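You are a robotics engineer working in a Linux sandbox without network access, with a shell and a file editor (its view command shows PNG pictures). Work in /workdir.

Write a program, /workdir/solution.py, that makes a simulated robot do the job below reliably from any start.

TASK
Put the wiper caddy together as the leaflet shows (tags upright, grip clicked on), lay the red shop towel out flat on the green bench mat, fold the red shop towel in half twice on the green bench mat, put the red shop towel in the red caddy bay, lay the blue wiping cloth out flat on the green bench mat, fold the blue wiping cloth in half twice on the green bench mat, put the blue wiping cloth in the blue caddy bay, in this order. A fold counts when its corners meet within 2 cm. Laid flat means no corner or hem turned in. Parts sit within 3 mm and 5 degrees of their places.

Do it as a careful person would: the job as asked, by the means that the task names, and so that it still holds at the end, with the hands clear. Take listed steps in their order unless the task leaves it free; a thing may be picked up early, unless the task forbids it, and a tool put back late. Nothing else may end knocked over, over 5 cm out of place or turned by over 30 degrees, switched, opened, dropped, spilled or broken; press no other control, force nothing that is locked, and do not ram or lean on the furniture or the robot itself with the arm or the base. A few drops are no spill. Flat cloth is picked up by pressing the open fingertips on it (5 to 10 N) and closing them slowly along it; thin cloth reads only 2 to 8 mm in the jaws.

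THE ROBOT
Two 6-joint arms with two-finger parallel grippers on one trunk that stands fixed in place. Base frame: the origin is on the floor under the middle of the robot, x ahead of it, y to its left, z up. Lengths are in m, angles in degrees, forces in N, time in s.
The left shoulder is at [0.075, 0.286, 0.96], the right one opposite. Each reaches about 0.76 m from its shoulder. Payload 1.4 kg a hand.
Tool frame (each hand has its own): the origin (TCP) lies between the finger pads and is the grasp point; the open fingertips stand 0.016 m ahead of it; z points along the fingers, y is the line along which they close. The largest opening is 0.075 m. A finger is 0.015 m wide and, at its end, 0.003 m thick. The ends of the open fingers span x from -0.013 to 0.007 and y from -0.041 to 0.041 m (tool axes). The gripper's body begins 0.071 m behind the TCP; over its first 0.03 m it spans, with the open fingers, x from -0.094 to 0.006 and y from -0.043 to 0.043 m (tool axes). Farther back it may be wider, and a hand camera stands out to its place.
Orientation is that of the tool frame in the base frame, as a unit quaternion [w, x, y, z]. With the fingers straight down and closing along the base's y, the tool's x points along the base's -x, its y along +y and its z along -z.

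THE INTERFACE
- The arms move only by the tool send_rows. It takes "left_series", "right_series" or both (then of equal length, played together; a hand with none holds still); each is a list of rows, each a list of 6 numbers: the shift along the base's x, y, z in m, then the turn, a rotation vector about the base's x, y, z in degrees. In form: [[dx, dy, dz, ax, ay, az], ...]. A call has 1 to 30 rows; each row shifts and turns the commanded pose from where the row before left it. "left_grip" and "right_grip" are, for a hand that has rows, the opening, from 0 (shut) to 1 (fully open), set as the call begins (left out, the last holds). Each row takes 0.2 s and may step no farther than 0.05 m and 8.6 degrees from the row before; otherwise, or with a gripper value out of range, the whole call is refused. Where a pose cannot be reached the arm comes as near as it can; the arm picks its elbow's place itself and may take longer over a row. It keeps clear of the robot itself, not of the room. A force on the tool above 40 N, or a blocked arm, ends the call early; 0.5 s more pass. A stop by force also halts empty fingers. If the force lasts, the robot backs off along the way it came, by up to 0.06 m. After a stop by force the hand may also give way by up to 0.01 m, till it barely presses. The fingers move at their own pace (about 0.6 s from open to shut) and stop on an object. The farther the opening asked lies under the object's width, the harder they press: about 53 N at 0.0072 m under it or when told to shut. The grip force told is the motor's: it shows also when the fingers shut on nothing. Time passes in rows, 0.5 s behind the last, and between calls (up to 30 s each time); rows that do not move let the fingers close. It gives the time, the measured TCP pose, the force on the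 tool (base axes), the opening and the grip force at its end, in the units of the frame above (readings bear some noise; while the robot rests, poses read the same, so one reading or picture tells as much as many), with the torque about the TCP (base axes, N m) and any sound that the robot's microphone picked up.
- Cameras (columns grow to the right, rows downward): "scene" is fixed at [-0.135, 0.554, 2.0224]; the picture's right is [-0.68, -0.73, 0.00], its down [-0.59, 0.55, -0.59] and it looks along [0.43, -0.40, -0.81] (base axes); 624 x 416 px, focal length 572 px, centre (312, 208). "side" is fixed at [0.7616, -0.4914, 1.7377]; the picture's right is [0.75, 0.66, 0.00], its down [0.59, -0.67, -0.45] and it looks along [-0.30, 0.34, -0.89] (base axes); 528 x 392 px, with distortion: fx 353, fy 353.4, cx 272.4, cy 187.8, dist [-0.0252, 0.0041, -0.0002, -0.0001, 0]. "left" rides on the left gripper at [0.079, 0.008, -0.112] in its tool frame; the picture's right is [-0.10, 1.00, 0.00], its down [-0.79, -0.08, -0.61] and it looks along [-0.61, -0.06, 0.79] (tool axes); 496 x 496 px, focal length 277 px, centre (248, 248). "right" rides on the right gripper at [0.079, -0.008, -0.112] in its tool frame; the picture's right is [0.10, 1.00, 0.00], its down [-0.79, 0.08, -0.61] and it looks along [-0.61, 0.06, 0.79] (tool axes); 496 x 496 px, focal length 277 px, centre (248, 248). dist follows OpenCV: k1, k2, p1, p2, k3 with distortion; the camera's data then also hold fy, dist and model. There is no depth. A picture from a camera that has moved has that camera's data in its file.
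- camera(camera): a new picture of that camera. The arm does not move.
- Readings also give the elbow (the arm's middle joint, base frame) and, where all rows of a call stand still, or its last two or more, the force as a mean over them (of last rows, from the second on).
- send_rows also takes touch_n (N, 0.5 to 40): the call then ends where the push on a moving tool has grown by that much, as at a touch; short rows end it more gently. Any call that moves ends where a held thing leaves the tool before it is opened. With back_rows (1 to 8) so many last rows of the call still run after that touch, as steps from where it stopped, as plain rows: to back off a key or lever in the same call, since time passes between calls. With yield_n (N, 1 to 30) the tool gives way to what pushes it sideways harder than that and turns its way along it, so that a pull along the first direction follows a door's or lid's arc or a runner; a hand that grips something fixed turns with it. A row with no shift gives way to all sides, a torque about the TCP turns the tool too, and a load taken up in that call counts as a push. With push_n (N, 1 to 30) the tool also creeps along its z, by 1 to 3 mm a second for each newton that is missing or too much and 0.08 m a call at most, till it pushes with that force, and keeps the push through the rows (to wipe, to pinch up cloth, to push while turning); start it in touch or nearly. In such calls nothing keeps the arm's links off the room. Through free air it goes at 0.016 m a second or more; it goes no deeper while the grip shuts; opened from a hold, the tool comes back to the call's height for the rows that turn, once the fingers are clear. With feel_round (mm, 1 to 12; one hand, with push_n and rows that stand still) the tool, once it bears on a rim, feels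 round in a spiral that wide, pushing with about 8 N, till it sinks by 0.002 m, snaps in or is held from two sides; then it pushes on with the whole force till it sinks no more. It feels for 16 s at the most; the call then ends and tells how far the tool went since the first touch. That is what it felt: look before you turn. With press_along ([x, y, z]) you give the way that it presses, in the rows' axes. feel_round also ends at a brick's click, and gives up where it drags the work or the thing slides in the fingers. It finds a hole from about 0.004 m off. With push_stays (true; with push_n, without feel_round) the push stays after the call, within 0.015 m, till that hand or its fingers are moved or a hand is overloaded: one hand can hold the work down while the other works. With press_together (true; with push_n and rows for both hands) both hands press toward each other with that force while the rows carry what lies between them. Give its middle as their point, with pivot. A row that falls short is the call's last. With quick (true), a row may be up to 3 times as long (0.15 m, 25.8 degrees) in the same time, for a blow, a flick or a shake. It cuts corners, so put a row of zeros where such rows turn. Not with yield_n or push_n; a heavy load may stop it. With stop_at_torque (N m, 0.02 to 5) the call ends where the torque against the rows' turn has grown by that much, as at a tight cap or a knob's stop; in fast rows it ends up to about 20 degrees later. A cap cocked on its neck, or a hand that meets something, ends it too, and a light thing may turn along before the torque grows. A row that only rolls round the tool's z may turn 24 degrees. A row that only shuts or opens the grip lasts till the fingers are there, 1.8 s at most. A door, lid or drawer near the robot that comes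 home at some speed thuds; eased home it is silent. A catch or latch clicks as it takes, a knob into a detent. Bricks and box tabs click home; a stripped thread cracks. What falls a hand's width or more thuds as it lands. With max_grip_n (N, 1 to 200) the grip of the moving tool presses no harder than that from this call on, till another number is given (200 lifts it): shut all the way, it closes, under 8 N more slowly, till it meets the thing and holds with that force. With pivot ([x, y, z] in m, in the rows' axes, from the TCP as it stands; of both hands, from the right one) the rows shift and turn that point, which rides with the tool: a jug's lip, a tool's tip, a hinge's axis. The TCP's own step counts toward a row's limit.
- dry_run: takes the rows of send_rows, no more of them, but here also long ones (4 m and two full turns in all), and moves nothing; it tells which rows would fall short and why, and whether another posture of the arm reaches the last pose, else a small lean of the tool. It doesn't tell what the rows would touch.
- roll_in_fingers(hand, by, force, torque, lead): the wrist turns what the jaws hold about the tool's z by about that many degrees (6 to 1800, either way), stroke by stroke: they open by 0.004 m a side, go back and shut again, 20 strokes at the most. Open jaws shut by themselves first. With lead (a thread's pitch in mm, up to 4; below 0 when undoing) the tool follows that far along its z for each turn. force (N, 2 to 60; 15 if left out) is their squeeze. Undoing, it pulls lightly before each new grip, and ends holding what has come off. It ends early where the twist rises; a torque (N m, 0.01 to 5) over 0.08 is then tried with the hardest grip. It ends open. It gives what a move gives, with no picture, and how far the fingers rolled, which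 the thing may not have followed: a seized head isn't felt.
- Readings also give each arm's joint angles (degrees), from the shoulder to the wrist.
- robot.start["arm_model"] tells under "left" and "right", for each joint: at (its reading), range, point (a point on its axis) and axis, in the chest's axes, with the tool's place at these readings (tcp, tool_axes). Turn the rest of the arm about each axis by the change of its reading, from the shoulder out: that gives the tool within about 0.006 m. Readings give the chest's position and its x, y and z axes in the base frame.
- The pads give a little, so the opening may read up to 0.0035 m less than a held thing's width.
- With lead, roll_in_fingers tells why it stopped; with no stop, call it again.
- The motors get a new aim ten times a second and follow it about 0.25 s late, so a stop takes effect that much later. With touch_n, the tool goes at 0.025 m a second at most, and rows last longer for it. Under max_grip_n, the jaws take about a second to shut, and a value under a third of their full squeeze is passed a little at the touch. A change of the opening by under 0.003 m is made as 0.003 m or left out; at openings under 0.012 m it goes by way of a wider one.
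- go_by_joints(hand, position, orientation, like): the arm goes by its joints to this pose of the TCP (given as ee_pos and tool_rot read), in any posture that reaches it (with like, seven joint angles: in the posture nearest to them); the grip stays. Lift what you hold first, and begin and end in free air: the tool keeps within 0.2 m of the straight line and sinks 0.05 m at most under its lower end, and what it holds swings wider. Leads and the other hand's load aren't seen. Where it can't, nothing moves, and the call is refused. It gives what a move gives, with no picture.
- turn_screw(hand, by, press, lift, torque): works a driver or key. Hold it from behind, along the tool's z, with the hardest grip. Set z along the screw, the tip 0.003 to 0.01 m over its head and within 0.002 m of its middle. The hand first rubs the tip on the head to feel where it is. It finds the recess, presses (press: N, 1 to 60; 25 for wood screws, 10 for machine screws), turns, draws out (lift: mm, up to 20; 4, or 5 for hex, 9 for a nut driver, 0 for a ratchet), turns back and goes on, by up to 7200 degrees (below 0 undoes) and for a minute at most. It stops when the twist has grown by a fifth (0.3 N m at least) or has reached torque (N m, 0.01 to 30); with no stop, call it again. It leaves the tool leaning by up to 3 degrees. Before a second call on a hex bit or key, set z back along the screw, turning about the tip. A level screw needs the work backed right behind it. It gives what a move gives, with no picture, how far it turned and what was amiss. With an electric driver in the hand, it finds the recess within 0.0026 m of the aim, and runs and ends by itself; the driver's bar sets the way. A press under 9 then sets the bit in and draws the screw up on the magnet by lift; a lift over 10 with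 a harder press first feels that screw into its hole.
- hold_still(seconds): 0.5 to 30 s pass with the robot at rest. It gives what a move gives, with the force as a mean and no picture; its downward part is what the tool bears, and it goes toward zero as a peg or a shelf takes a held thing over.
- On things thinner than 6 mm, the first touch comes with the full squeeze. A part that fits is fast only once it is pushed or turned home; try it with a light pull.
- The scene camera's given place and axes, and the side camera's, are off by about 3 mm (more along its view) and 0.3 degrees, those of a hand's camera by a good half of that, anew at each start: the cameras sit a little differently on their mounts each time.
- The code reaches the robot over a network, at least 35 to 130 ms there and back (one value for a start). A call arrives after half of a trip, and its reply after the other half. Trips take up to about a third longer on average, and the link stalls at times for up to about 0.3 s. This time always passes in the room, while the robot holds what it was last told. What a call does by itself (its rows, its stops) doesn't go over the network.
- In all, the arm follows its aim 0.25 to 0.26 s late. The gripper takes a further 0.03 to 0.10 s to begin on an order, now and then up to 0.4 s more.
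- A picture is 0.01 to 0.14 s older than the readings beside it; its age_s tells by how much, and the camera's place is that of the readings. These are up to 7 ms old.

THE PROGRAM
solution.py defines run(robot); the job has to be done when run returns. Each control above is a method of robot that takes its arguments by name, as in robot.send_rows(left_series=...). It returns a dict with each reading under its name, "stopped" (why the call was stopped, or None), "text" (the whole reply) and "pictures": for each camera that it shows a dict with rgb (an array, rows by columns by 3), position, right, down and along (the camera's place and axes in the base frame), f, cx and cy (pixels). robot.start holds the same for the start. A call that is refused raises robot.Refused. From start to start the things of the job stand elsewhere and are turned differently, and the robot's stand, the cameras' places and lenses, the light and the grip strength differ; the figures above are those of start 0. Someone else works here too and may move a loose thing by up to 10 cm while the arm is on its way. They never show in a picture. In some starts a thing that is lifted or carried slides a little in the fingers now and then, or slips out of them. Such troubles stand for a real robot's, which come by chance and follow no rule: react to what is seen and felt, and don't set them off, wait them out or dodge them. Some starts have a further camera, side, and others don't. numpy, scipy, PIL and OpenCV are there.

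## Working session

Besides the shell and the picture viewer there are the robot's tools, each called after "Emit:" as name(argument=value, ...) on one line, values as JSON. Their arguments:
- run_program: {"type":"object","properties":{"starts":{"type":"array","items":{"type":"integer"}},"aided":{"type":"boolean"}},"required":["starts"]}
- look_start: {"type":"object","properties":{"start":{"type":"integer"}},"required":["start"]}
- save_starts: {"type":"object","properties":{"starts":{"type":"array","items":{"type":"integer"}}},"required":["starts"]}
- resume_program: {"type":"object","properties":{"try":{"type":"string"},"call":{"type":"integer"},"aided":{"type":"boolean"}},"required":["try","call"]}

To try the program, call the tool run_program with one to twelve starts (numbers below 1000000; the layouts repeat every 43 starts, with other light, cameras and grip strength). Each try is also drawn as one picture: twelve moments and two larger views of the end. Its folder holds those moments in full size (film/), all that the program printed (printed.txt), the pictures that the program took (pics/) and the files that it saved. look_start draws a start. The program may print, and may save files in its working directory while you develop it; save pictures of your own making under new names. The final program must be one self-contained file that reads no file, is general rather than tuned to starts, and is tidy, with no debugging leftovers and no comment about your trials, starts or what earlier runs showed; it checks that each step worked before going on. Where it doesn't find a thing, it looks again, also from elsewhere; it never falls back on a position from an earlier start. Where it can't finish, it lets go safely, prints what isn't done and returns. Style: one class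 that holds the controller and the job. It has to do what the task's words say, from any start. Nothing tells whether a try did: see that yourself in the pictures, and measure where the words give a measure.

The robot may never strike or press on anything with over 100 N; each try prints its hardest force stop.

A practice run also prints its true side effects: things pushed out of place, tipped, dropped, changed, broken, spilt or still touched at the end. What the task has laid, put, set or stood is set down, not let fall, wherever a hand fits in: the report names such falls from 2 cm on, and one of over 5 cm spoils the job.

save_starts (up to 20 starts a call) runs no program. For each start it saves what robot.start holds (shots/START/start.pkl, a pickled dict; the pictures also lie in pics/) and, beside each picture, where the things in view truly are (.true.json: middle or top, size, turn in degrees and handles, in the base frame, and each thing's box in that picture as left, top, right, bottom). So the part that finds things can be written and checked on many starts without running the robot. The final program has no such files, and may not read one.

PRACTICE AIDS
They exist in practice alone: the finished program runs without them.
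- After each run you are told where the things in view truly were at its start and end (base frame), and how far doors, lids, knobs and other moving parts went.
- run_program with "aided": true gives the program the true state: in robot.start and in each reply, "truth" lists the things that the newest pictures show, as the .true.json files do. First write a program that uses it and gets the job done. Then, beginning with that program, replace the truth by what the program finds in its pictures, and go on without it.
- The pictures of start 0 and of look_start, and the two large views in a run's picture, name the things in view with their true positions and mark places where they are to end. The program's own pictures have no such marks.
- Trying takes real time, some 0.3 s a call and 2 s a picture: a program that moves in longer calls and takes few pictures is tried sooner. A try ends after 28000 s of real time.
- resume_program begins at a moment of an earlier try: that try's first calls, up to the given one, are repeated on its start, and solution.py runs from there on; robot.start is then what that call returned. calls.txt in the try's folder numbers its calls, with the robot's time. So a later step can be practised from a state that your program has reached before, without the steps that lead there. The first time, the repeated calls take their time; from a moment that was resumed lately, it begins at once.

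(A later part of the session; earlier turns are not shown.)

```bash
cd /workdir; ls; wc -l src/*.py; cat src/10_head.py
```

```text
__pycache__
bak
build.sh
dev
exp
pics
runs
shots
solution.py
src
start0
tools
v
   549 src/10_head.py
   141 src/15_parts.py
   417 src/20_core.py
   404 src/30_assembly.py
   163 src/40_cloth.py
   458 src/50_fold.py
    26 src/60_job.py
     4 src/90_run.py
  2162 total
"""Assemble the wiper caddy, then spread, fold and stow the two cloths.

Places are in metres in the bench frame: its origin is on the bench top under
the middle of the green mat, x runs away from the robot, y to its left, z up.
A pose is a pair (position, rotation matrix).
"""
import itertools
import re
from functools import partial

import cv2
import numpy as np
from scipy.ndimage import gaussian_filter1d, maximum_filter1d
from scipy.optimize import least_squares, minimize
from scipy.spatial.transform import Rotation

HANDS = ('left', 'right')
SIDE = {'left': 1, 'right': -1}
OTHER = {'left': 'right', 'right': 'left'}
X, Y, Z = np.eye(3)

# The robot.
FINGERS_DOWN = np.diag([-1.0, 1.0, -1.0])
ARM_FOOT = np.array([0.06, 0.3, 0.96])
SHOULDER_OFFSET, UPPER_ARM, WRIST_LINK = 0.02, 0.264, 0.074
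FOREARM = np.array([0.245, 0.0, 0.06])
WRIST_TO_TCP = np.array([0.044, 0.0, 0.1663])
TOOL_IN_WRIST = np.array([[0.0, 0.0, 1.0], [0.0, 1.0, 0.0], [-1.0, 0.0, 0.0]])
JOINT_RANGE = np.radians([[-148, 173], [-88, 118], [30, 175], [-88, 88], [2, 178], [-118, 118]])
JOINT_STIFFNESS = np.array([80.0, 80.0, 80.0, 10.0, 10.0, 10.0])
TRUNK_FRONT, TRUNK_TOP, NEAREST_REACH = 0.16, 0.9, 0.17
STEADY_ELBOW = np.radians(47)
FULL_OPENING = 0.075
FINGERTIP = 0.016
# Balls (x, y, z in the tool frame, radius) that cover the fingers, the gripper and its camera.
HAND_BALLS = np.array([[-0.003, 0, 0.0, 0.018], [-0.02, 0, -0.03, 0.03], [-0.02, 0.025, -0.065, 0.03],
                       [-0.02, -0.025, -0.065, 0.03], [-0.072, 0.025, -0.065, 0.03], [-0.072, -0.025, -0.065, 0.03],
                       [-0.048, 0, -0.11, 0.036], [-0.048, 0, -0.16, 0.036], [0.03, 0, -0.118, 0.014],
                       [0.077, 0, -0.118, 0.018]])
FINGER_OUTLINE = np.array([[0.004, 0, 0.018], [0.004, 0.003, 0.018], [0.003, 0.029, -0.056], [0.003, 0.029, -0.07],
                           [0.003, 0, -0.07], [-0.05, 0, -0.028], [-0.095, 0, -0.045]])
BODY_OUTLINE = np.array([[0.003, 0, -0.052], [0.003, 0.05, -0.052], [0.0, 0.05, -0.11], [0.0, 0, -0.11]])
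# Spread of the terms that make up an arm's pose error, as error_terms() orders them.
ERROR_SPREAD = np.r_[[0.03] * 6, [0.015] * 3, [0.012] * 2, [0.0025] * 3, 0.0023, [0.0005] * 5,
                     [0.012] * 3, [0.003] * 12, [0.0005] * 3]
POSE_NOISE = np.r_[[0.0007] * 3, [0.0015] * 3]

# The bench, the mat, the caddy and the leaflet.
BENCH_HEIGHT = 0.74
MAT_HALF, MAT_TOP, MAT_COLOUR = 0.165, 0.002, np.array([0.65, 1.0, 0.8])
PATCH_HALF, PATCH_TOP = np.array([0.06, 0.065]), 0.005
BAY_X = {'red': -0.0972, 'blue': 0.0972}
CADDY_HALF, CADDY_TOP = np.array([0.193, 0.1]), 0.05
CADDY_WALLS = [((0, 0.0985, 0), (0.386, 0.003, 0.05)), ((0, -0.0985, 0), (0.386, 0.003, 0.05)),
               ((0.1915, 0, 0), (0.003, 0.2, 0.05)), ((-0.1915, 0, 0), (0.003, 0.2, 0.05))]
LEAFLET_SIZE, LEAFLET_LEAN = (0.02, 0.42, 0.306), 30

# The caddy's parts: their sizes, how high their feet are in their stands, and how much of them a stand hides.
PART_SIZE = {'divider': (0.192, 0.005, 0.084), 'grip': (0.09, 0.024, 0.026),
             'red tag': (0.06, 0.004, 0.07), 'blue tag': (0.06, 0.004, 0.07)}
PART_FOOT = {'divider': 0.006, 'grip': 0.0, 'red tag': 0.006, 'blue tag': 0.006}
STAND_DEPTH = 0.02
# Where their feet belong in the caddy's frame (place and yaw), and how high above that they begin to go in.
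PART_SEAT = {'divider': ((0, 0, 0.004), 90), 'grip': ((0, 0, 0.074), 90),
             'red tag': ((-0.0997, 0.1028, 0.004), 0), 'blue tag': ((0.0997, 0.1028, 0.004), 0)}
PART_MOUTH = {'divider': 0.046, 'grip': 0.014, 'red tag': 0.032, 'blue tag': 0.032}
# How far they may be rolled over when they have fallen, the likeliest first.
PART_ROLLS = {'divider': (90, 70, 50, 25), 'grip': (78, 180), 'red tag': (90, 65, 45, 20), 'blue tag': (90, 65, 45, 20)}
PART_MATCH = 0.36
CARRY_HEIGHT = 0.19
# What the right hand looks at to find them, and its yaw for each.
OVERVIEW = (((0.0, -0.12, 0), 20), ((0.2, -0.08, 0), 20), ((0.25, -0.35, 0), -5), ((0.15, -0.48, 0), -45), ((-0.04, -0.5, 0), -75))

# The cloths, and the part of the bench that is mapped to find them.
CLOTH_SIDE, CLOTH_TOP = 0.27, 0.004
FOLDED_SIZE = CLOTH_SIDE / np.array([(1, 1), (2, 1), (2, 2)])
PINCH_WIDTH, WIDE_PINCH, PINCH_FORCE = 0.036, 0.046, 7.0
OVERHANG, HEM_HOLD, HEM_STEP, SCOOP_ASIDE, SCOOP_DEPTH = 0.01, 0.0075, 0.0105, 0.015, 0.017
# What the jaws read at least with a ridge of two hems in them, and what a ridge of one hem never reaches.
THIN_RIDGE, THICK_RIDGE = 0.0024, 0.0037
SPREAD_STEPS, STROKES, FOLD_MISSES = 80, 10, 12
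MAP_LOW, MAP_HIGH, MAP_STEP = np.array([-0.3, -0.46]), np.array([0.38, 0.6]), 0.0015


# ---------------------------------------------------------------- geometry

def unit(vector):
    vector = np.asarray(vector, float)
    return vector / (np.linalg.norm(vector, axis=-1, keepdims=True) + 1e-12)


def length(vector):
    return np.linalg.norm(vector, axis=-1)


def cross(a, b):
    return a[..., 0] * b[..., 1] - a[..., 1] * b[..., 0]


def turn(axis, degrees):
    return from_rotvec(np.radians(degrees) * unit(axis))


def from_rotvec(vector):
    return cv2.Rodrigues(np.asarray(vector, float))[0]


def to_rotvec(rotation):
    return Rotation.from_matrix(rotation).as_rotvec()


def heading(vector):
    return np.degrees(np.arctan2(vector[1], vector[0]))


def toward(degrees):
    return np.array([np.cos(np.radians(degrees)), np.sin(np.radians(degrees)), 0.0])


def wrap(degrees, period=360):
    return (degrees + period / 2) % period - period / 2


def at_height(point, z):
    return np.array([point[0], point[1], z])


def shifted(pose, shift):
    return pose[0] + shift, pose[1]


def compose(outer, inner):
    return outer[0] + outer[1] @ inner[0], outer[1] @ inner[1]


def inverse(pose):
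    return -pose[1].T @ pose[0], pose[1].T


def carried(pose, points):
    """Points given in the frame of the pose, in the outer frame."""
    return np.asarray(points, float) @ pose[1].T + pose[0]


def nudged(pose, twist, about=None):
    """The pose shifted by twist[:3] and turned by twist[3:] about a point (its origin if left out)."""
    about = pose[0] if about is None else about
    rotation = from_rotvec(twist[3:6])
    return about + twist[:3] + rotation @ (pose[0] - about), rotation @ pose[1]


def twist_between(start, end):
    return np.r_[end[0] - start[0], to_rotvec(end[1] @ start[1].T)]


def hand_rotation(yaw, lean=0.0, lean_heading=None):
    """Fingers down and turned by yaw, then with their tips swung out toward lean_heading."""
    lean_heading = yaw if lean_heading is None else lean_heading
    return turn(toward(lean_heading - 90), lean) @ turn(Z, yaw) @ FINGERS_DOWN


def tipped(tilt):
    """The rotation that tips the upright toward a level vector by as many degrees as that is long."""
    return from_rotvec(np.radians(np.cross(Z, tilt)))


def swing_and_yaw(rotation):
    """Split a hand's rotation into the swing from straight down (a rotation vector) and the yaw."""
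    swing = unit(np.cross(-Z, rotation[:, 2])) * np.arccos(np.clip(-rotation[2, 2], -1, 1))
    return swing, heading(-(from_rotvec(-swing) @ rotation)[:, 0])


def bay_floor(caddy, colour):
    """The pose of the middle of a bay's coloured floor."""
    return compose(caddy, (np.array([BAY_X[colour], 0, PATCH_TOP]), np.eye(3)))


def jacobian(function, x):
    value = function(x)
    return value, np.stack([(function(x + 1e-6 * e) - value) / 1e-6 for e in np.eye(len(x))], 1)


# ---------------------------------------------------------------- the arms, in the robot's base frame

def arm_joints(hand, pose):
    """The joint angles for a tool pose, and the least room to a limit (below 0: out of reach)."""
    side = SIDE[hand]
    wrist = pose[0] - pose[1] @ WRIST_TO_TCP - ARM_FOOT * [1, side, 1]
    azimuth = np.arctan2(wrist[1], wrist[0])
    c, s = np.cos(azimuth), np.sin(azimuth)
    m = np.array([[c, s, 0], [-s, c, 0], [0, 0, 1]]) @ pose[1] @ TOOL_IN_WRIST.T
    pitch, sway, roll = np.arctan2(-m[2, 0], m[0, 0]), np.arcsin(np.clip(m[1, 0], -1, 1)), np.arctan2(-m[1, 2], m[1, 1])
    out = np.hypot(wrist[0], wrist[1]) - SHOULDER_OFFSET - WRIST_LINK * np.cos(pitch)
    up = wrist[2] + WRIST_LINK * np.sin(pitch)
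    forearm = length(FOREARM)
    stretch = (out ** 2 + up ** 2 - UPPER_ARM ** 2 - forearm ** 2) / (2 * UPPER_ARM * forearm)
    bend = np.arccos(np.clip(stretch, -1, 1))
    shoulder = np.arctan2(out, up) - np.arctan2(forearm * np.sin(bend), UPPER_ARM + forearm * np.cos(bend))
    elbow = bend + np.arctan2(FOREARM[2], FOREARM[0])
    q = np.array([-side * azimuth, shoulder, elbow, pitch - shoulder - elbow + np.pi / 2,
                  np.pi / 2 + side * sway, -side * roll])
    return q, min((q - JOINT_RANGE[:, 0]).min(), (JOINT_RANGE[:, 1] - q).min(), 1.5 * (1 - stretch))


def arm_axes(hand, q):
    """The direction of each joint's axis, a point on it, and the tool's pose."""
    side = SIDE[hand]
    base = from_rotvec(-side * q[0] * Z)
    upper = base @ from_rotvec(q[1] * Y)
    fore = upper @ from_rotvec((q[2] - np.pi / 2) * Y)
    link = fore @ from_rotvec(q[3] * Y)
    wrist = link @ from_rotvec(side * (q[4] - np.pi / 2) * Z)
    points = np.cumsum([ARM_FOOT * [1, side, 1], SHOULDER_OFFSET * base[:, 0], UPPER_ARM * upper[:, 2],
                        fore @ FOREARM, WRIST_LINK * link[:, 0], 0.035 * wrist[:, 0]], axis=0)
    axes = np.array([-side * Z, base[:, 1], base[:, 1], base[:, 1], side * link[:, 2], -side * wrist[:, 0]])
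    tool = wrist @ from_rotvec(-side * q[5] * X) @ TOOL_IN_WRIST
    return axes, points, (points[4] + tool @ WRIST_TO_TCP, tool)


def arm_balls(hand, pose):
    """The centres and radii of balls that cover the hand and then the arm."""
    axes, points, _ = arm_axes(hand, arm_joints(hand, pose)[0])
    raised = points[2] + 0.05 * unit(np.cross(points[3] - points[2], axes[2]))
    centres = np.vstack([carried(pose, HAND_BALLS[:, :3]), points[4] + 0.066 * SIDE[hand] * axes[4],
                         np.linspace(points[3], raised, 6), np.linspace(points[2], points[1], 5)])
    return centres, np.r_[HAND_BALLS[:, 3], 0.046, 0.052, [0.056] * 5, 0.066, [0.056] * 4]


def ball_gap(a, b):
    return (length(a[0][:, None] - b[0][None]) - a[1][:, None] - b[1][None]).min()


def jaw_points(pose, opening):
    """Points all over both fingers and the gripper's body."""
    body = np.array(list(itertools.product((-0.094, 0.006), (0, 0.043), (-0.071, -0.101))))
    ends = np.vstack([list(itertools.combinations(corners, 2)) for corners in (FINGER_OUTLINE + opening / 2 * Y, body)])
    half = np.linspace(ends[:, 0], ends[:, 1], 9).reshape(-1, 3)
    return carried(pose, np.r_[half, half * [1, -1, 1]])


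def box_corners(foot, size):
    return carried(foot, np.array(list(itertools.product((-0.5, 0.5), (-0.5, 0.5), (0, 1)))) * size)


def box_gap(points, foot, size):
    """How far points lie outside a box, given by the pose under its middle and its size."""
    off = abs(carried(inverse(foot), points) - size[2] / 2 * Z) - np.array(size) / 2
    return length(np.maximum(off, 0)) + np.minimum(off.max(-1), 0)


def error_terms(hand, pose, play):
    """How the true tool moves off its reading (6 x n) with each source of error: joint zeros,
    the arm's mounting, the hand's mounting, backlash, sag under weight and eccentric encoders."""
    q = arm_joints(hand, pose)[0]
    axes, points, _ = arm_axes(hand, q)
    joints = np.c_[np.cross(axes, pose[0] - points), axes]
    masses = np.array([1.3, 1.0, 0.45, 0.4, 0.7])
    centres = np.r_[(points[1:4] + points[2:5]) / 2, [points[5], points[5] + 0.05 * pose[1][:, 2]]]
    loads = [2 * masses[i - 1:] @ np.cross(centres[i - 1:] - points[i], -Z) @ axes[i] for i in (1, 2, 3)]
    nothing = np.zeros((3, 3))
    return np.vstack([joints, np.eye(3, 6), np.c_[np.cross([X, Y], pose[0] - points[0]), [X, Y]],
                      np.c_[nothing, pose[1].T], joints * play[:, None], joints[1:4] * np.c_[loads],
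                      joints * np.sin(q)[:, None], joints * np.cos(q)[:, None], np.c_[pose[1].T, nothing]]).T


# ---------------------------------------------------------------- pictures

def project(view, points, camera=None):
    """The pixels at which a picture shows the points."""
    position, rotation = camera or view['camera']
    local = (np.asarray(points, float) - position) @ rotation
    flat = local[..., :2] / np.maximum(local[..., 2:], 1e-3)
    square = np.minimum((flat ** 2).sum(-1, keepdims=True), 2)
    return flat * (1 + square * (view['lens'][0] + square * view['lens'][1])) * view['focus'] + view['centre']


def rays(view, pixels, camera=None):
    bent = (np.asarray(pixels, float) - view['centre']) / view['focus']
    flat = bent
    for _ in range(3 if view['lens'].any() else 0):
        square = (flat ** 2).sum(-1, keepdims=True)
        flat = bent / (1 + square * (view['lens'][0] + square * view['lens'][1]))
    return unit(np.concatenate([flat, np.ones(flat.shape[:-1] + (1,))], -1) @ (camera or view['camera'])[1].T)


def on_plane(view, pixels, z, camera=None):
    """The points at height z that a picture shows at the pixels."""
    position = (camera or view['camera'])[0]
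    direction = rays(view, pixels, camera)
    return position + direction * ((z - position[2]) / np.minimum(direction[..., 2], -1e-3))[..., None]


def sample(image, pixels, outside=0):
    """The image's values between pixels."""
    pixels = np.asarray(pixels, np.float32)
    count = pixels.size // 2
    grid = np.resize(pixels, (count // 1024 + 1, 1024, 2))
    values = cv2.remap(image, grid, None, cv2.INTER_LINEAR, borderMode=cv2.BORDER_CONSTANT, borderValue=[outside] * 3)
    return values.reshape((-1,) + image.shape[2:])[:count].reshape(pixels.shape[:-1] + image.shape[2:])


def disc(radius):
    return cv2.getStructuringElement(cv2.MORPH_ELLIPSE, (2 * radius + 1, 2 * radius + 1))


def colour_masks(rgb):
    r, g, b = np.moveaxis(cv2.GaussianBlur(rgb.astype(np.float32), (0, 0), 0.8) + 4, 2, 0)
    masks = {'green': (g > 1.18 * r) & (g > 1.07 * b),
             'red': (r > 1.3 * g) & (r > 1.3 * b) & (r - g > 2.2 * (g - b)),
             'blue': (b > 1.42 * r) & (b > 1.17 * g)}
    return {name: mask.astype(np.uint8) for name, mask in masks.items()}


def white_balance(rgb):
    """The gains that give the mat its own colour; None if the picture shows too little of it."""
    mat = rgb[cv2.erode(colour_masks(rgb)['green'] * (rgb[..., 1] > 45), disc(4)) > 0]
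    return (MAT_COLOUR / np.median(mat / mat[:, 1:2], 0)).astype(np.float32) if len(mat) > 2000 else None


def outline_points(view, mask, spacing=3):
    """Points on a mask's outline, exact to a part of a pixel, where a light grey lies beyond it."""
    mask = cv2.morphologyEx(mask, cv2.MORPH_OPEN, disc(1))
    lines = [c[::spacing, 0] for c in cv2.findContours(mask, cv2.RETR_LIST, cv2.CHAIN_APPROX_NONE)[0] if len(c) > 30]
    points = np.vstack(lines + [np.zeros((0, 2))])
    points = points[((points > 5) & (points < np.array(mask.shape[::-1]) - 6)).all(1)]
    if not len(points):
        return points
    soft = cv2.GaussianBlur(mask.astype(np.float32), (0, 0), 2)
    normals = -unit(sample(np.dstack([cv2.Sobel(soft, -1, 1, 0), cv2.Sobel(soft, -1, 0, 1)]), points))
    sideways = normals[:, None, ::-1] * [1, -1]
    for _ in range(3):
        across = points[:, None] + np.linspace(-3.5, 3.5, 15)[:, None] * normals[:, None]
        profile = sum(sample(view['image'], across + k * sideways) for k in (-1, 0, 1)) / 3
        beyond = profile[:, -2:].mean(1)
        contrast = profile[:, :2].mean(1) - beyond
        inside = ((profile - beyond[:, None]) * contrast[:, None]).sum(2) / (length(contrast)[:, None] ** 2 + 1e-6)
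        offset = inside[:, 2:-2].sum(1) / 2 - 2.75
        points = points + np.clip(offset, -2, 2)[:, None] * normals
    grey = (beyond.min(1) > 70) & (beyond.max(1) < 1.3 * beyond.min(1))
    return points[grey & (abs(offset) < 0.6) & (length(contrast) > 30)]


def rectangle_misfit(view, pixels, camera, place, half):
    """How far (in pixels) outline points lie off the edge of a level rectangle."""
    points = on_plane(view, pixels, place[0][2], camera)
    off = (abs(carried(inverse(place), points)[:, :2]) - half).max(1)
    return off / length(points - camera[0]) * view['focus'][0]


def robust_fit(misfit, covariance, scales):
    """Gauss-Newton fit from a prior that shuts out ever more of the strays; gives the
    solution, the information that the picture holds about it, and the misfit left."""
    prior = np.linalg.inv(covariance)
    x = np.zeros(len(prior))
    for scale in scales:
        off, slope = jacobian(misfit, x)
        weighted = slope.T / (1 + (off / scale) ** 2) ** 2 / scale ** 2
        information = weighted @ slope
        x = x - np.linalg.solve(information + prior, weighted @ off + prior @ x)
    return x, information, misfit(x)


def covered(view, bodies):
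    """The part of a picture that convex bodies, each given by its corners, cover, with a margin."""
    mask = np.zeros(view['image'].shape[:2], np.uint8)
    for corners in bodies:
        if (unit(corners - view['camera'][0]) @ view['camera'][1][:, 2]).mean() > 0.3:
            cv2.fillConvexPoly(mask, cv2.convexHull(np.clip(project(view, corners), -3000, 3000).astype(np.int32)), 1)
    return cv2.dilate(mask, disc(4))


def hidden_pixels(view, opening, balls):
    """The part of a picture that the camera's own gripper (if it has one) and the arms' balls may hide."""
    bodies = [carried(view['tool'], outline * [1, side, 1]) for side in ((1, -1) if 'tool' in view else ())
              for outline in (FINGER_OUTLINE + [0, opening / 2, 0], BODY_OUTLINE)]
    for centre, radius in balls:
        sight = centre - view['camera'][0]
        across = unit(np.cross(sight, view['camera'][1][:, 0]))
        bodies.append(np.array([centre + radius * turn(sight, angle) @ across for angle in range(0, 360, 30)]))
    return covered(view, bodies)


def level_grid(low, high, step, z):
    xs, ys = np.arange(low[0], high[0], step), np.arange(low[1], high[1], step)
    return np.stack(np.broadcast_arrays(xs[:, None], ys[None, :], z), -1)


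def cloth_shape(colour, views):
    """A cloth as seen from above: its mask on the bench's map, outline, area, middle and corners,
    and the points of the outline beyond which no view has seen; None if there is no cloth."""
    grid = level_grid(MAP_LOW, MAP_HIGH, MAP_STEP, CLOTH_TOP)
    share, known = np.ones(grid.shape[:2], np.float32), np.zeros(grid.shape[:2], bool)
    for view in views:
        pixels = project(view, grid)
        clear = sample(view['clear'].astype(np.float32), pixels) > 0.99
        share = np.where(clear, np.minimum(share, sample(view[colour].astype(np.float32), pixels)), share)
        known |= clear
    mask = cv2.morphologyEx((known & (share > 0.5)).astype(np.uint8), cv2.MORPH_OPEN, disc(1))
    lines = cv2.findContours(cv2.morphologyEx(mask, cv2.MORPH_CLOSE, disc(2)), cv2.RETR_EXTERNAL, cv2.CHAIN_APPROX_NONE)[0]
    line = max(lines, key=cv2.contourArea, default=None)
    if line is None or cv2.contourArea(line) * MAP_STEP ** 2 < 0.005:
        return None
    mask = cv2.drawContours(np.zeros_like(mask), [line], -1, 1, -1)
    cells = line[:, 0, ::-1]
    outline = even_loop(MAP_LOW + MAP_STEP * cells)
    return {'colour': colour, 'mask': mask, 'outline': outline, 'area': mask.sum() * MAP_STEP ** 2,
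            'depth': cv2.distanceTransform(mask, cv2.DIST_L2, 5) * MAP_STEP,
            'middle': grid[mask > 0].mean(0)[:2], 'corners': outline_corners(outline),
            'unseen': (MAP_LOW + MAP_STEP * cells)[cv2.erode(known.astype(np.uint8), disc(2))[tuple(cells.T)] == 0]}


def on_map(image, points):
    return sample(image, ((np.asarray(points)[..., :2] - MAP_LOW) / MAP_STEP)[..., ::-1])


def pinch_spot(cloth, target, yaw, width):
    """The point nearest the target at which both fingertips, that far apart, come down on the cloth."""
    points = level_grid(target - 0.06, target + 0.06, 0.002, 0.0).reshape(-1, 3)
    depth = np.min([on_map(cloth['depth'], points + way * (width / 2 + 0.002) * toward(yaw + 90) + end * toward(yaw))
                    for way in (1, -1) for end in (-0.007, 0.005)], 0)
    return points[np.argmin(length(points[:, :2] - target) + 10 * np.maximum(0.008 - depth, 0)), :2]


def even_loop(points):
    """A closed line, smoothed, running anticlockwise in steps of one millimetre."""
    points = gaussian_filter1d(points, 1.2, axis=0, mode='wrap')
    if cross(points, np.roll(points, -1, 0)).sum() < 0:
        points = points[::-1]
    points = np.r_[points, points[:1]]
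    run = np.r_[0, np.cumsum(length(np.diff(points, axis=0)))]
    return np.stack([np.interp(np.arange(0, run[-1], 0.001), run, axis) for axis in points.T], 1)


def fit_line(points):
    """A point on the best line through the points, and its direction from the first toward the last."""
    middle = points.mean(0)
    direction = np.linalg.svd(points - middle, full_matrices=False)[2][0]
    return middle, direction * np.sign(direction @ (points[-1] - points[0]))


def outline_corners(outline):
    """The jutting corners of an outline, with the direction of both sides and how far each runs straight."""
    back, ahead = outline - np.roll(outline, 14, 0), np.roll(outline, -14, 0) - outline
    bend = np.degrees(np.arctan2(cross(back, ahead), (back * ahead).sum(1)))
    corners = []
    for index in np.flatnonzero((bend > 28) & (bend == maximum_filter1d(bend, 31, mode='wrap'))):
        sides, runs = [], []
        for way in (-1, 1):
            points = outline[(index + way * np.arange(4, 400)) % len(outline)]
            sides.append(fit_line(points[:28])[1])
            runs.append(next((n for n in range(16, 390, 4)
                              if abs(cross(unit(points[n] - points[0]), points[:n] - points[0])).max() > 0.002 + 2e-5 * n),
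                             390) * 0.001)
        corners.append({'index': index, 'point': outline[index], 'sides': sides, 'runs': runs,
                        'inward': unit(sides[0] + sides[1]),
                        'angle': np.degrees(np.arccos(np.clip(sides[0] @ sides[1], -1, 1)))})
    return corners


def corner_merit(corner):
    """How much a corner of the outline looks like a corner of the cloth itself, from 0 to 1."""
    square = np.exp(-((corner['angle'] - 90) / 20) ** 2)
    pointed = np.clip((100 - corner['angle']) / 30, 0, 1)
    return square * np.prod(np.minimum(1, np.array(corner['runs']) / 0.06)) + 0.35 * pointed * (1 - square)


def likely_hems(cloth):
    """Pairs of the outline's corners with their merit, those first that most look like the ends of one hem."""
    hems = []
    for a, b in itertools.permutations(cloth['corners'], 2):
        span = b['point'] - a['point']
        between = np.roll(cloth['outline'], -a['index'], 0)[:(b['index'] - a['index']) % len(cloth['outline'])]
        bulge = cross(between - a['point'], unit(span)).max()
        share = length(span) / CLOTH_SIDE
        straight = np.exp(-bulge / 0.025) * share ** 2
        if share > 0.4:
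            merit = (0.25 + corner_merit(a)) * (0.25 + corner_merit(b)) * (0.15 + straight if share < 1.05 else 0.05)
            hems.append((merit, a, b))
    return sorted(hems, key=lambda hem: -hem[0])


def cloth_corners(cloth):
    """The corners of the four-sided figure that best fits a cloth's outline: far left, near left, near right, far right."""
    outline = cloth['outline']
    yaw = wrap(cv2.minAreaRect(outline.astype(np.float32))[2], 90)
    tips = [(outline @ toward(yaw + 45 + 90 * k)[:2]).argmax() for k in range(4)]
    lines = []
    for first, last in zip(np.roll(tips, 1), tips):
        side = np.roll(outline, -first, 0)[:max((last - first) % len(outline), 12)]
        lines.append(fit_line(side[len(side) // 12:-(len(side) // 12)]))
    return np.array([a + along * cross(b - a, across) / max(cross(along, across), 0.1)
                     for (a, along), (b, across) in zip(lines, lines[1:] + lines[:1])])


def rectangle_faults(cloth, depth, width):
    """How a cloth's outline differs from a rectangle that lies square to the robot: by how much each side
    is too long (left, near, right, far), how much of each corner is missing, and its deepest dent or bulge."""
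    corners, outline = cloth_corners(cloth), cloth['outline']
    sides = np.roll(corners, -1, 0) - corners
    off = cross(outline[:, None] - corners, unit(sides)).max(1)
    return length(sides) - [depth, width] * 2, length(outline[:, None] - corners).min(0), abs(off).max()


def hem_faults(cloth):
    """For a cloth that lies nearly open: its four tips in the order of cloth_corners(), how much of each
    is turned in, and how much too short and how dented the hem is that follows each."""
    outline = cloth['outline']
    yaw = wrap(cv2.minAreaRect(outline.astype(np.float32))[2], 90)
    ends, blunt = [], []
    for k in range(4):
        diagonal = toward(yaw + 45 + 90 * k)[:2]
        out = outline @ diagonal
        ends.append(out.argmax())
        blunt.append(np.ptp(cross(outline[out > out.max() - 0.01], diagonal)) / 2 - 0.012)
    tips = outline[ends]
    hems = np.roll(tips, -1, 0) - tips
    dents = [abs(cross(np.roll(outline, -first, 0)[:(last - first) % len(outline) + 1] - outline[first], unit(hem))).max()
             for first, last, hem in zip(ends, np.roll(ends, -1), hems)]
    return tips, np.array(blunt), CLOTH_SIDE - length(hems), np.array(dents)


def lies_flat(cloth):
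    """Whether a cloth lies on the mat, square to the robot, with no corner or hem turned in."""
    tips, blunt, short, dent = hem_faults(cloth)
    return (blunt.max() < 0.007 and all(abs(short) < [0.01, 0.013] * 2) and dent.max() < 0.009
            and abs(tips).max() < MAT_HALF + 0.006 and abs(wrap(heading(tips[0] - tips[1]), 90)) < 12)


def lies_folded(cloth, folds, slack):
    """Whether a cloth lies square on the mat with the outline that it has after so many clean folds."""
    sides, missing, dent = rectangle_faults(cloth, *FOLDED_SIZE[folds])
    return (sides.min() > -0.008 - slack and sides.max() < 0.011 + slack and missing.max() < 0.007 + 0.003 * folds + slack
            and dent < 0.006 + 0.002 * folds + slack and abs(cloth['outline']).max() < MAT_HALF + 0.003 + slack)


def hem_edges(view, colour, point, inward):
    """How far inward of a point a folded cloth begins, and how far the dark edge of its upper layer lies."""
    reach = np.arange(-0.03, 0.045, 0.0005)
    lines = point + reach[:, None] * inward + np.linspace(-0.013, 0.013, 27)[:, None, None] * np.cross(Z, inward)
    cloth, light = (sample(image.astype(np.float32), project(view, lines)).reshape(9, 3, -1).mean(1)
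                    for image in (view[colour], np.log(view['image'].max(2) + 10)))
    lower = reach[(cloth > 0.5).argmax(1)]
    dark = cv2.morphologyEx(light, cv2.MORPH_BLACKHAT, np.ones((1, 9))) * (reach > lower[:, None] + 0.003)
    for line in (1, 2, 3, 4):
        dark[line] += maximum_filter1d(dark[line - 1], 5)
        dark[8 - line] += maximum_filter1d(dark[9 - line], 5)
    say('PINCH edges', (lower * 1000).round(1), dark[4].max().round(2))
    return np.median(lower), reach[dark[4].argmax()] if dark[4].max() > 0.55 else np.median(lower)
```

```bash
cd /workdir; cat src/40_cloth.py src/60_job.py src/90_run.py
```

```text
    # ------------------------------------------------------------ finding and pinching cloth

    def survey(self, colour):
        """The shape of a cloth on the mat, from both hands' cameras."""
        self.move({hand: self.within_reach(hand, (np.array([-0.13, 0.13 * SIDE[hand], 0.33]),
                                                  hand_rotation(-20 * SIDE[hand])), 4.0) for hand in HANDS},
                  openings=dict.fromkeys(HANDS, 0.0))
        views = [self.look(hand) for hand in HANDS]
        if views[1]['caddy moved']:
            self.find_caddy()
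        return self.whole_cloth(colour, views)

    def whole_cloth(self, colour, views):
        """The cloth's shape, with further looks at whatever part of it the views miss; None if it is nowhere
        to be seen but on its bay's floor, which has its colour."""
        places = [(-0.08, 0.33), (0.17, 0.33), (0.0, 0.0), self.caddy[0][:2], (0.05, 0.45), (0.2, 0.1)]
        alike = [box_corners(bay_floor(self.caddy, colour), np.r_[2 * PATCH_HALF, 0]),
                 box_corners(self.seat_of(colour + ' tag'), PART_SIZE[colour + ' tag'])]
        for place in places + [None]:
            cloth = cloth_shape(colour, [{**view, colour: view[colour] > covered(view, alike)} for view in views])
            if place is None or cloth and len(cloth['unseen']) < 4:
                return cloth
            if cloth:
                place = 0.7 * cloth['unseen'][len(cloth['unseen']) // 2] + 0.3 * cloth['middle']
            hand = 'left' if place[1] > -0.02 else 'right'
            self.move({hand: self.view_pose(hand, at_height(place, 0), 0.4), OTHER[hand]: self.park_pose(OTHER[hand])})
            views.append(self.look(hand))

    @staticmethod
    def on_cloth(point, rotation):
        """The pose at which the fingertips' lowest edge lies on flat cloth at a point."""
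        height = CLOTH_TOP + max(-0.007 * rotation[2, 0], 0.013 * rotation[2, 0])
        return at_height(point, height) - FINGERTIP * rotation[:, 2], rotation

    def over_cloth(self, hand, point, height, yaw, lean, tilt=np.zeros(3)):
        """A pose with the fingertips at a height over flat cloth, leaning less where the trunk is in the way."""
        for lean in np.arange(lean, -31, -5):
            pose = shifted(self.on_cloth(point, tipped(tilt) @ hand_rotation(yaw, lean)), height * Z)
            pose = self.within_reach(hand, pose, 2.0, FINGERTIP)
            if self.trunk_gap(hand, pose) > 0.027:
                break
        return pose

    def stances(self, hand, choices, opening):
        """For choices of (cost, yaw, points): the ways to set both fingertips level on the cloth
        at those points, as (cost, poses, the arm's balls at each), cheapest first."""
        found = []
        for (cost, yaw, points), lean in itertools.product(choices, range(-30, 51, 10)):
            poses = [self.on_cloth(point, hand_rotation(yaw, lean)) for point in points]
            if arm_joints(hand, compose(self.bench, poses[0]))[1] > -0.2:
                room = min(self.room(hand, pose) for pose in poses)
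                if room > 3:
                    found.append((cost + (lean / 22) ** 2 + max(0, 12 - room) / 10, poses))
        clear = ((cost, poses, [self.balls(hand, pose) for pose in poses])
                 for cost, poses in sorted(found, key=lambda stance: stance[0])
                 if all(self.trunk_gap(hand, pose) > 0.035 and self.gap_to_things(hand, pose, opening) > 0.008 for pose in poses))
        return list(itertools.islice(clear, 45))

    def pinch_stances(self, hand, cloth, target, width, yaw=None):
        """The stances for pinching near a target, with the ridge along yaw if that is given."""
        ahead = self.bearing(hand, at_height(target, 0))
        first = ahead if yaw is None else ahead + wrap(yaw - ahead, 180)
        choices = []
        for off in range(-165, 181, 15):
            spot = pinch_spot(cloth, target, first + off, width)
            cost = length(spot - target) / 0.012 + abs(off) / 120 + (0 if yaw is None else abs(wrap(off, 180)) / 14)
            choices.append((cost, first + off, [spot]))
        return self.stances(hand, choices, width)

    @staticmethod
    def best_stance(stances, gap=0.03):
        """Of each hand's stances the cheapest that keep the arms apart: their poses (None if there are none) and cost."""
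        for chosen in sorted(itertools.product(*stances.values()), key=lambda chosen: sum(stance[0] for stance in chosen)):
            if len(chosen) == 1 or min(map(ball_gap, chosen[0][2], chosen[1][2])) > gap:
                return {hand: stance[1] for hand, stance in zip(stances, chosen)}, sum(stance[0] for stance in chosen)
        return None, np.inf

    def slide(self, legs, force):
        """Press the fingertips on what lies under them and slide it along legs, each of which is a path for every hand."""
        trail = {hand: self.trail(hand) for hand in legs[0]}
        self.press({hand: path[0] for hand, path in legs[0].items()}, force)
        say('STROKE on', [((self.pose(h)[0] - p[0][0]) * 1000).round() for h, p in legs[0].items()])
        for paths in legs:
            ways = {hand: unit(path[-1][0] - path[0][0]) for hand, path in paths.items()}
            if not self.move({hand: [shifted(self.pushing(hand, pose, force * (0.9 * ways[hand] - Z)), trail[hand]) for pose in path[1:]]
                              for hand, path in paths.items()}, speed=0.06):
                return
            lack = {hand: np.clip((path[-1][0] - self.pose(hand)[0]) @ ways[hand], 0, 0.015) for hand, path in paths.items()}
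            if max(lack.values()) > 0.003:
                self.move({hand: shifted(self.aim(hand), lack[hand] * ways[hand]) for hand in paths}, speed=0.05)
            say('STROKE off', [((self.pose(h)[0] - paths[h][-1][0]) * 1000).round() for h in paths])

    def stroke(self, legs, opening, force):
        """Come down from above, slide along the legs and lift off; tells whether the hands got there."""
        say('STROKE', opening, {h: self.wrist_state(h, p[0]).round().tolist() for h, p in legs[0].items()})
        self.plan({hand: path[0] for hand, path in legs[0].items()})
        if not self.hover({hand: shifted(path[0], 0.015 * unit(path[0][0] - path[-1][0])) for hand, path in legs[0].items()}, opening):
            return False
        self.slide(legs, force)
        self.lift_off(legs[0])
        return True

    def lift_off(self, hands):
        self.move({hand: [shifted(self.pose(hand), rise * Z) for rise in (0.012, 0.06)] for hand in hands}, speed=0.12)

    def hover(self, poses, opening):
        """Bring the hands to just above poses on the bench. Hands that are to stand one behind
        the other come in low from their own sides, so that the arms do not cross."""
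        stops = dict.fromkeys(poses, [max(0.1, min(self.pose(hand)[0][2] for hand in poses) - 0.18) * Z])
        if len(poses) == 2 and poses['left'][0][1] - poses['right'][0][1] < 0.12:
            stops = {hand: [0.045 * Z + SIDE[hand] * max(0, 0.06 - SIDE[hand] * pose[0][1]) * Y, 0.035 * Z] for hand, pose in poses.items()}
        return self.move({hand: [shifted(pose, stop) for stop in stops[hand] + [0.014 * Z]] for hand, pose in poses.items()},
                         openings=dict.fromkeys(poses, opening), max_grip_n=200)

    def holds_cloth(self, hands):
        return all(0.0008 < self.opening(hand) < 0.025 for hand in hands)

    def press(self, poses, force):
        """Set the fingertips down at the poses and press on the bench."""
        trail = {hand: self.aim(hand)[0] - self.pose(hand)[0] for hand in poses}
        return self.move({hand: [shifted(pose, trail[hand]), shifted(self.pushing(hand, pose, -force * Z), trail[hand])]
                          for hand, pose in poses.items()}, speed=0.035)

    def nip(self, poses):
        """Press the open fingertips on the cloth and close them; gives the hands that have caught nothing."""
        self.press(poses, PINCH_FORCE)
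        self.set_fingers(dict.fromkeys(poses, 0.0))
        return [hand for hand in poses if not self.holds_cloth([hand])]

    def pinch(self, poses, middle, width=PINCH_WIDTH):
        """Pinch up the cloth, after a miss again nearer its middle; tells whether every hand has caught it."""
        poses, empty = dict(poses), list(poses)
        if not self.hover(poses, width):
            return False
        for attempt in range(3):
            self.nip({hand: poses[hand] for hand in empty})
            empty = [hand for hand in poses if not self.holds_cloth([hand])]
            if not empty or attempt == 2:
                break
            self.move({hand: shifted(poses[hand], 0.02 * Z) for hand in empty}, openings=dict.fromkeys(empty, 0.015))
            for hand in empty:
                poses[hand] = shifted(poses[hand], 0.006 * unit(at_height(middle - poses[hand][0][:2], 0)))
            self.move({hand: [shifted(poses[hand], rise * Z) for rise in (0.03, 0.014)] for hand in empty},
                      openings=dict.fromkeys(empty, width + 0.004 * attempt))
        self.move({hand: shifted(pose, 0.03 * Z) for hand, pose in poses.items()}, speed=0.1, openings=dict.fromkeys(poses, 0.0))
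        return self.holds_cloth(poses)

    def unpinch(self, poses, width):
        """Press the fingertips down and open them, which draws the pinched ridges flat."""
        self.press(poses, 3)
        self.set_fingers(dict.fromkeys(poses, width))
        self.lift_off(poses)

    def let_go(self, hands, width=0.03):
        self.set_fingers(dict.fromkeys(hands, width))
        self.shift(hands, 0.08 * Z)

    def put_down(self, hands):
        """Give up a grip: lower whatever cloth the hands hold, and let go of it."""
        self.move({hand: shifted(self.pose(hand), (0.012 - self.tips(hand)[2]) * Z) for hand in hands}, speed=0.08)
        self.let_go(hands)
        return False

    # ------------------------------------------------------------ the job

    def withdraw(self):
        """Set down whatever the hands still hold, and take them clear of the work."""
        for hand in HANDS:
            if self.reading[hand + '_grip_force'] > 3 and self.opening(hand) > 0.001:
                self.fly({hand: self.reach_down(hand, [0, 0.08 * SIDE[hand], 0.1])}, CARRY_HEIGHT)
                self.shift([hand], -0.08 * Z, speed=0.05)
                self.let_go([hand], self.opening(hand) + 0.02)
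        self.fly({hand: self.park_pose(hand) for hand in HANDS})

    def work(self):
        """Do the steps of the job in their order, and tell which of them are left undone."""
        steps = [('find the mat and the caddy', self.calibrate, ())]
        steps += [(f'fit the {name}', self.assemble, (name,)) for name in PART_SIZE]
        steps += [(f'lay flat, fold and stow the {colour} cloth', self.put_away, (colour,)) for colour in BAY_X]
        for number, (_, step, arguments) in enumerate(steps):
            try:
                step(*arguments)
            except Exception as trouble:
                print(f'Stopped: {trouble}. Not done:', '; '.join(words for words, _, _ in steps[number:]))
                break
        else:
            print('The caddy is put together and both cloths lie folded in their bays.')
        self.withdraw()


def run(robot):
    CaddyJob(robot).work()
```

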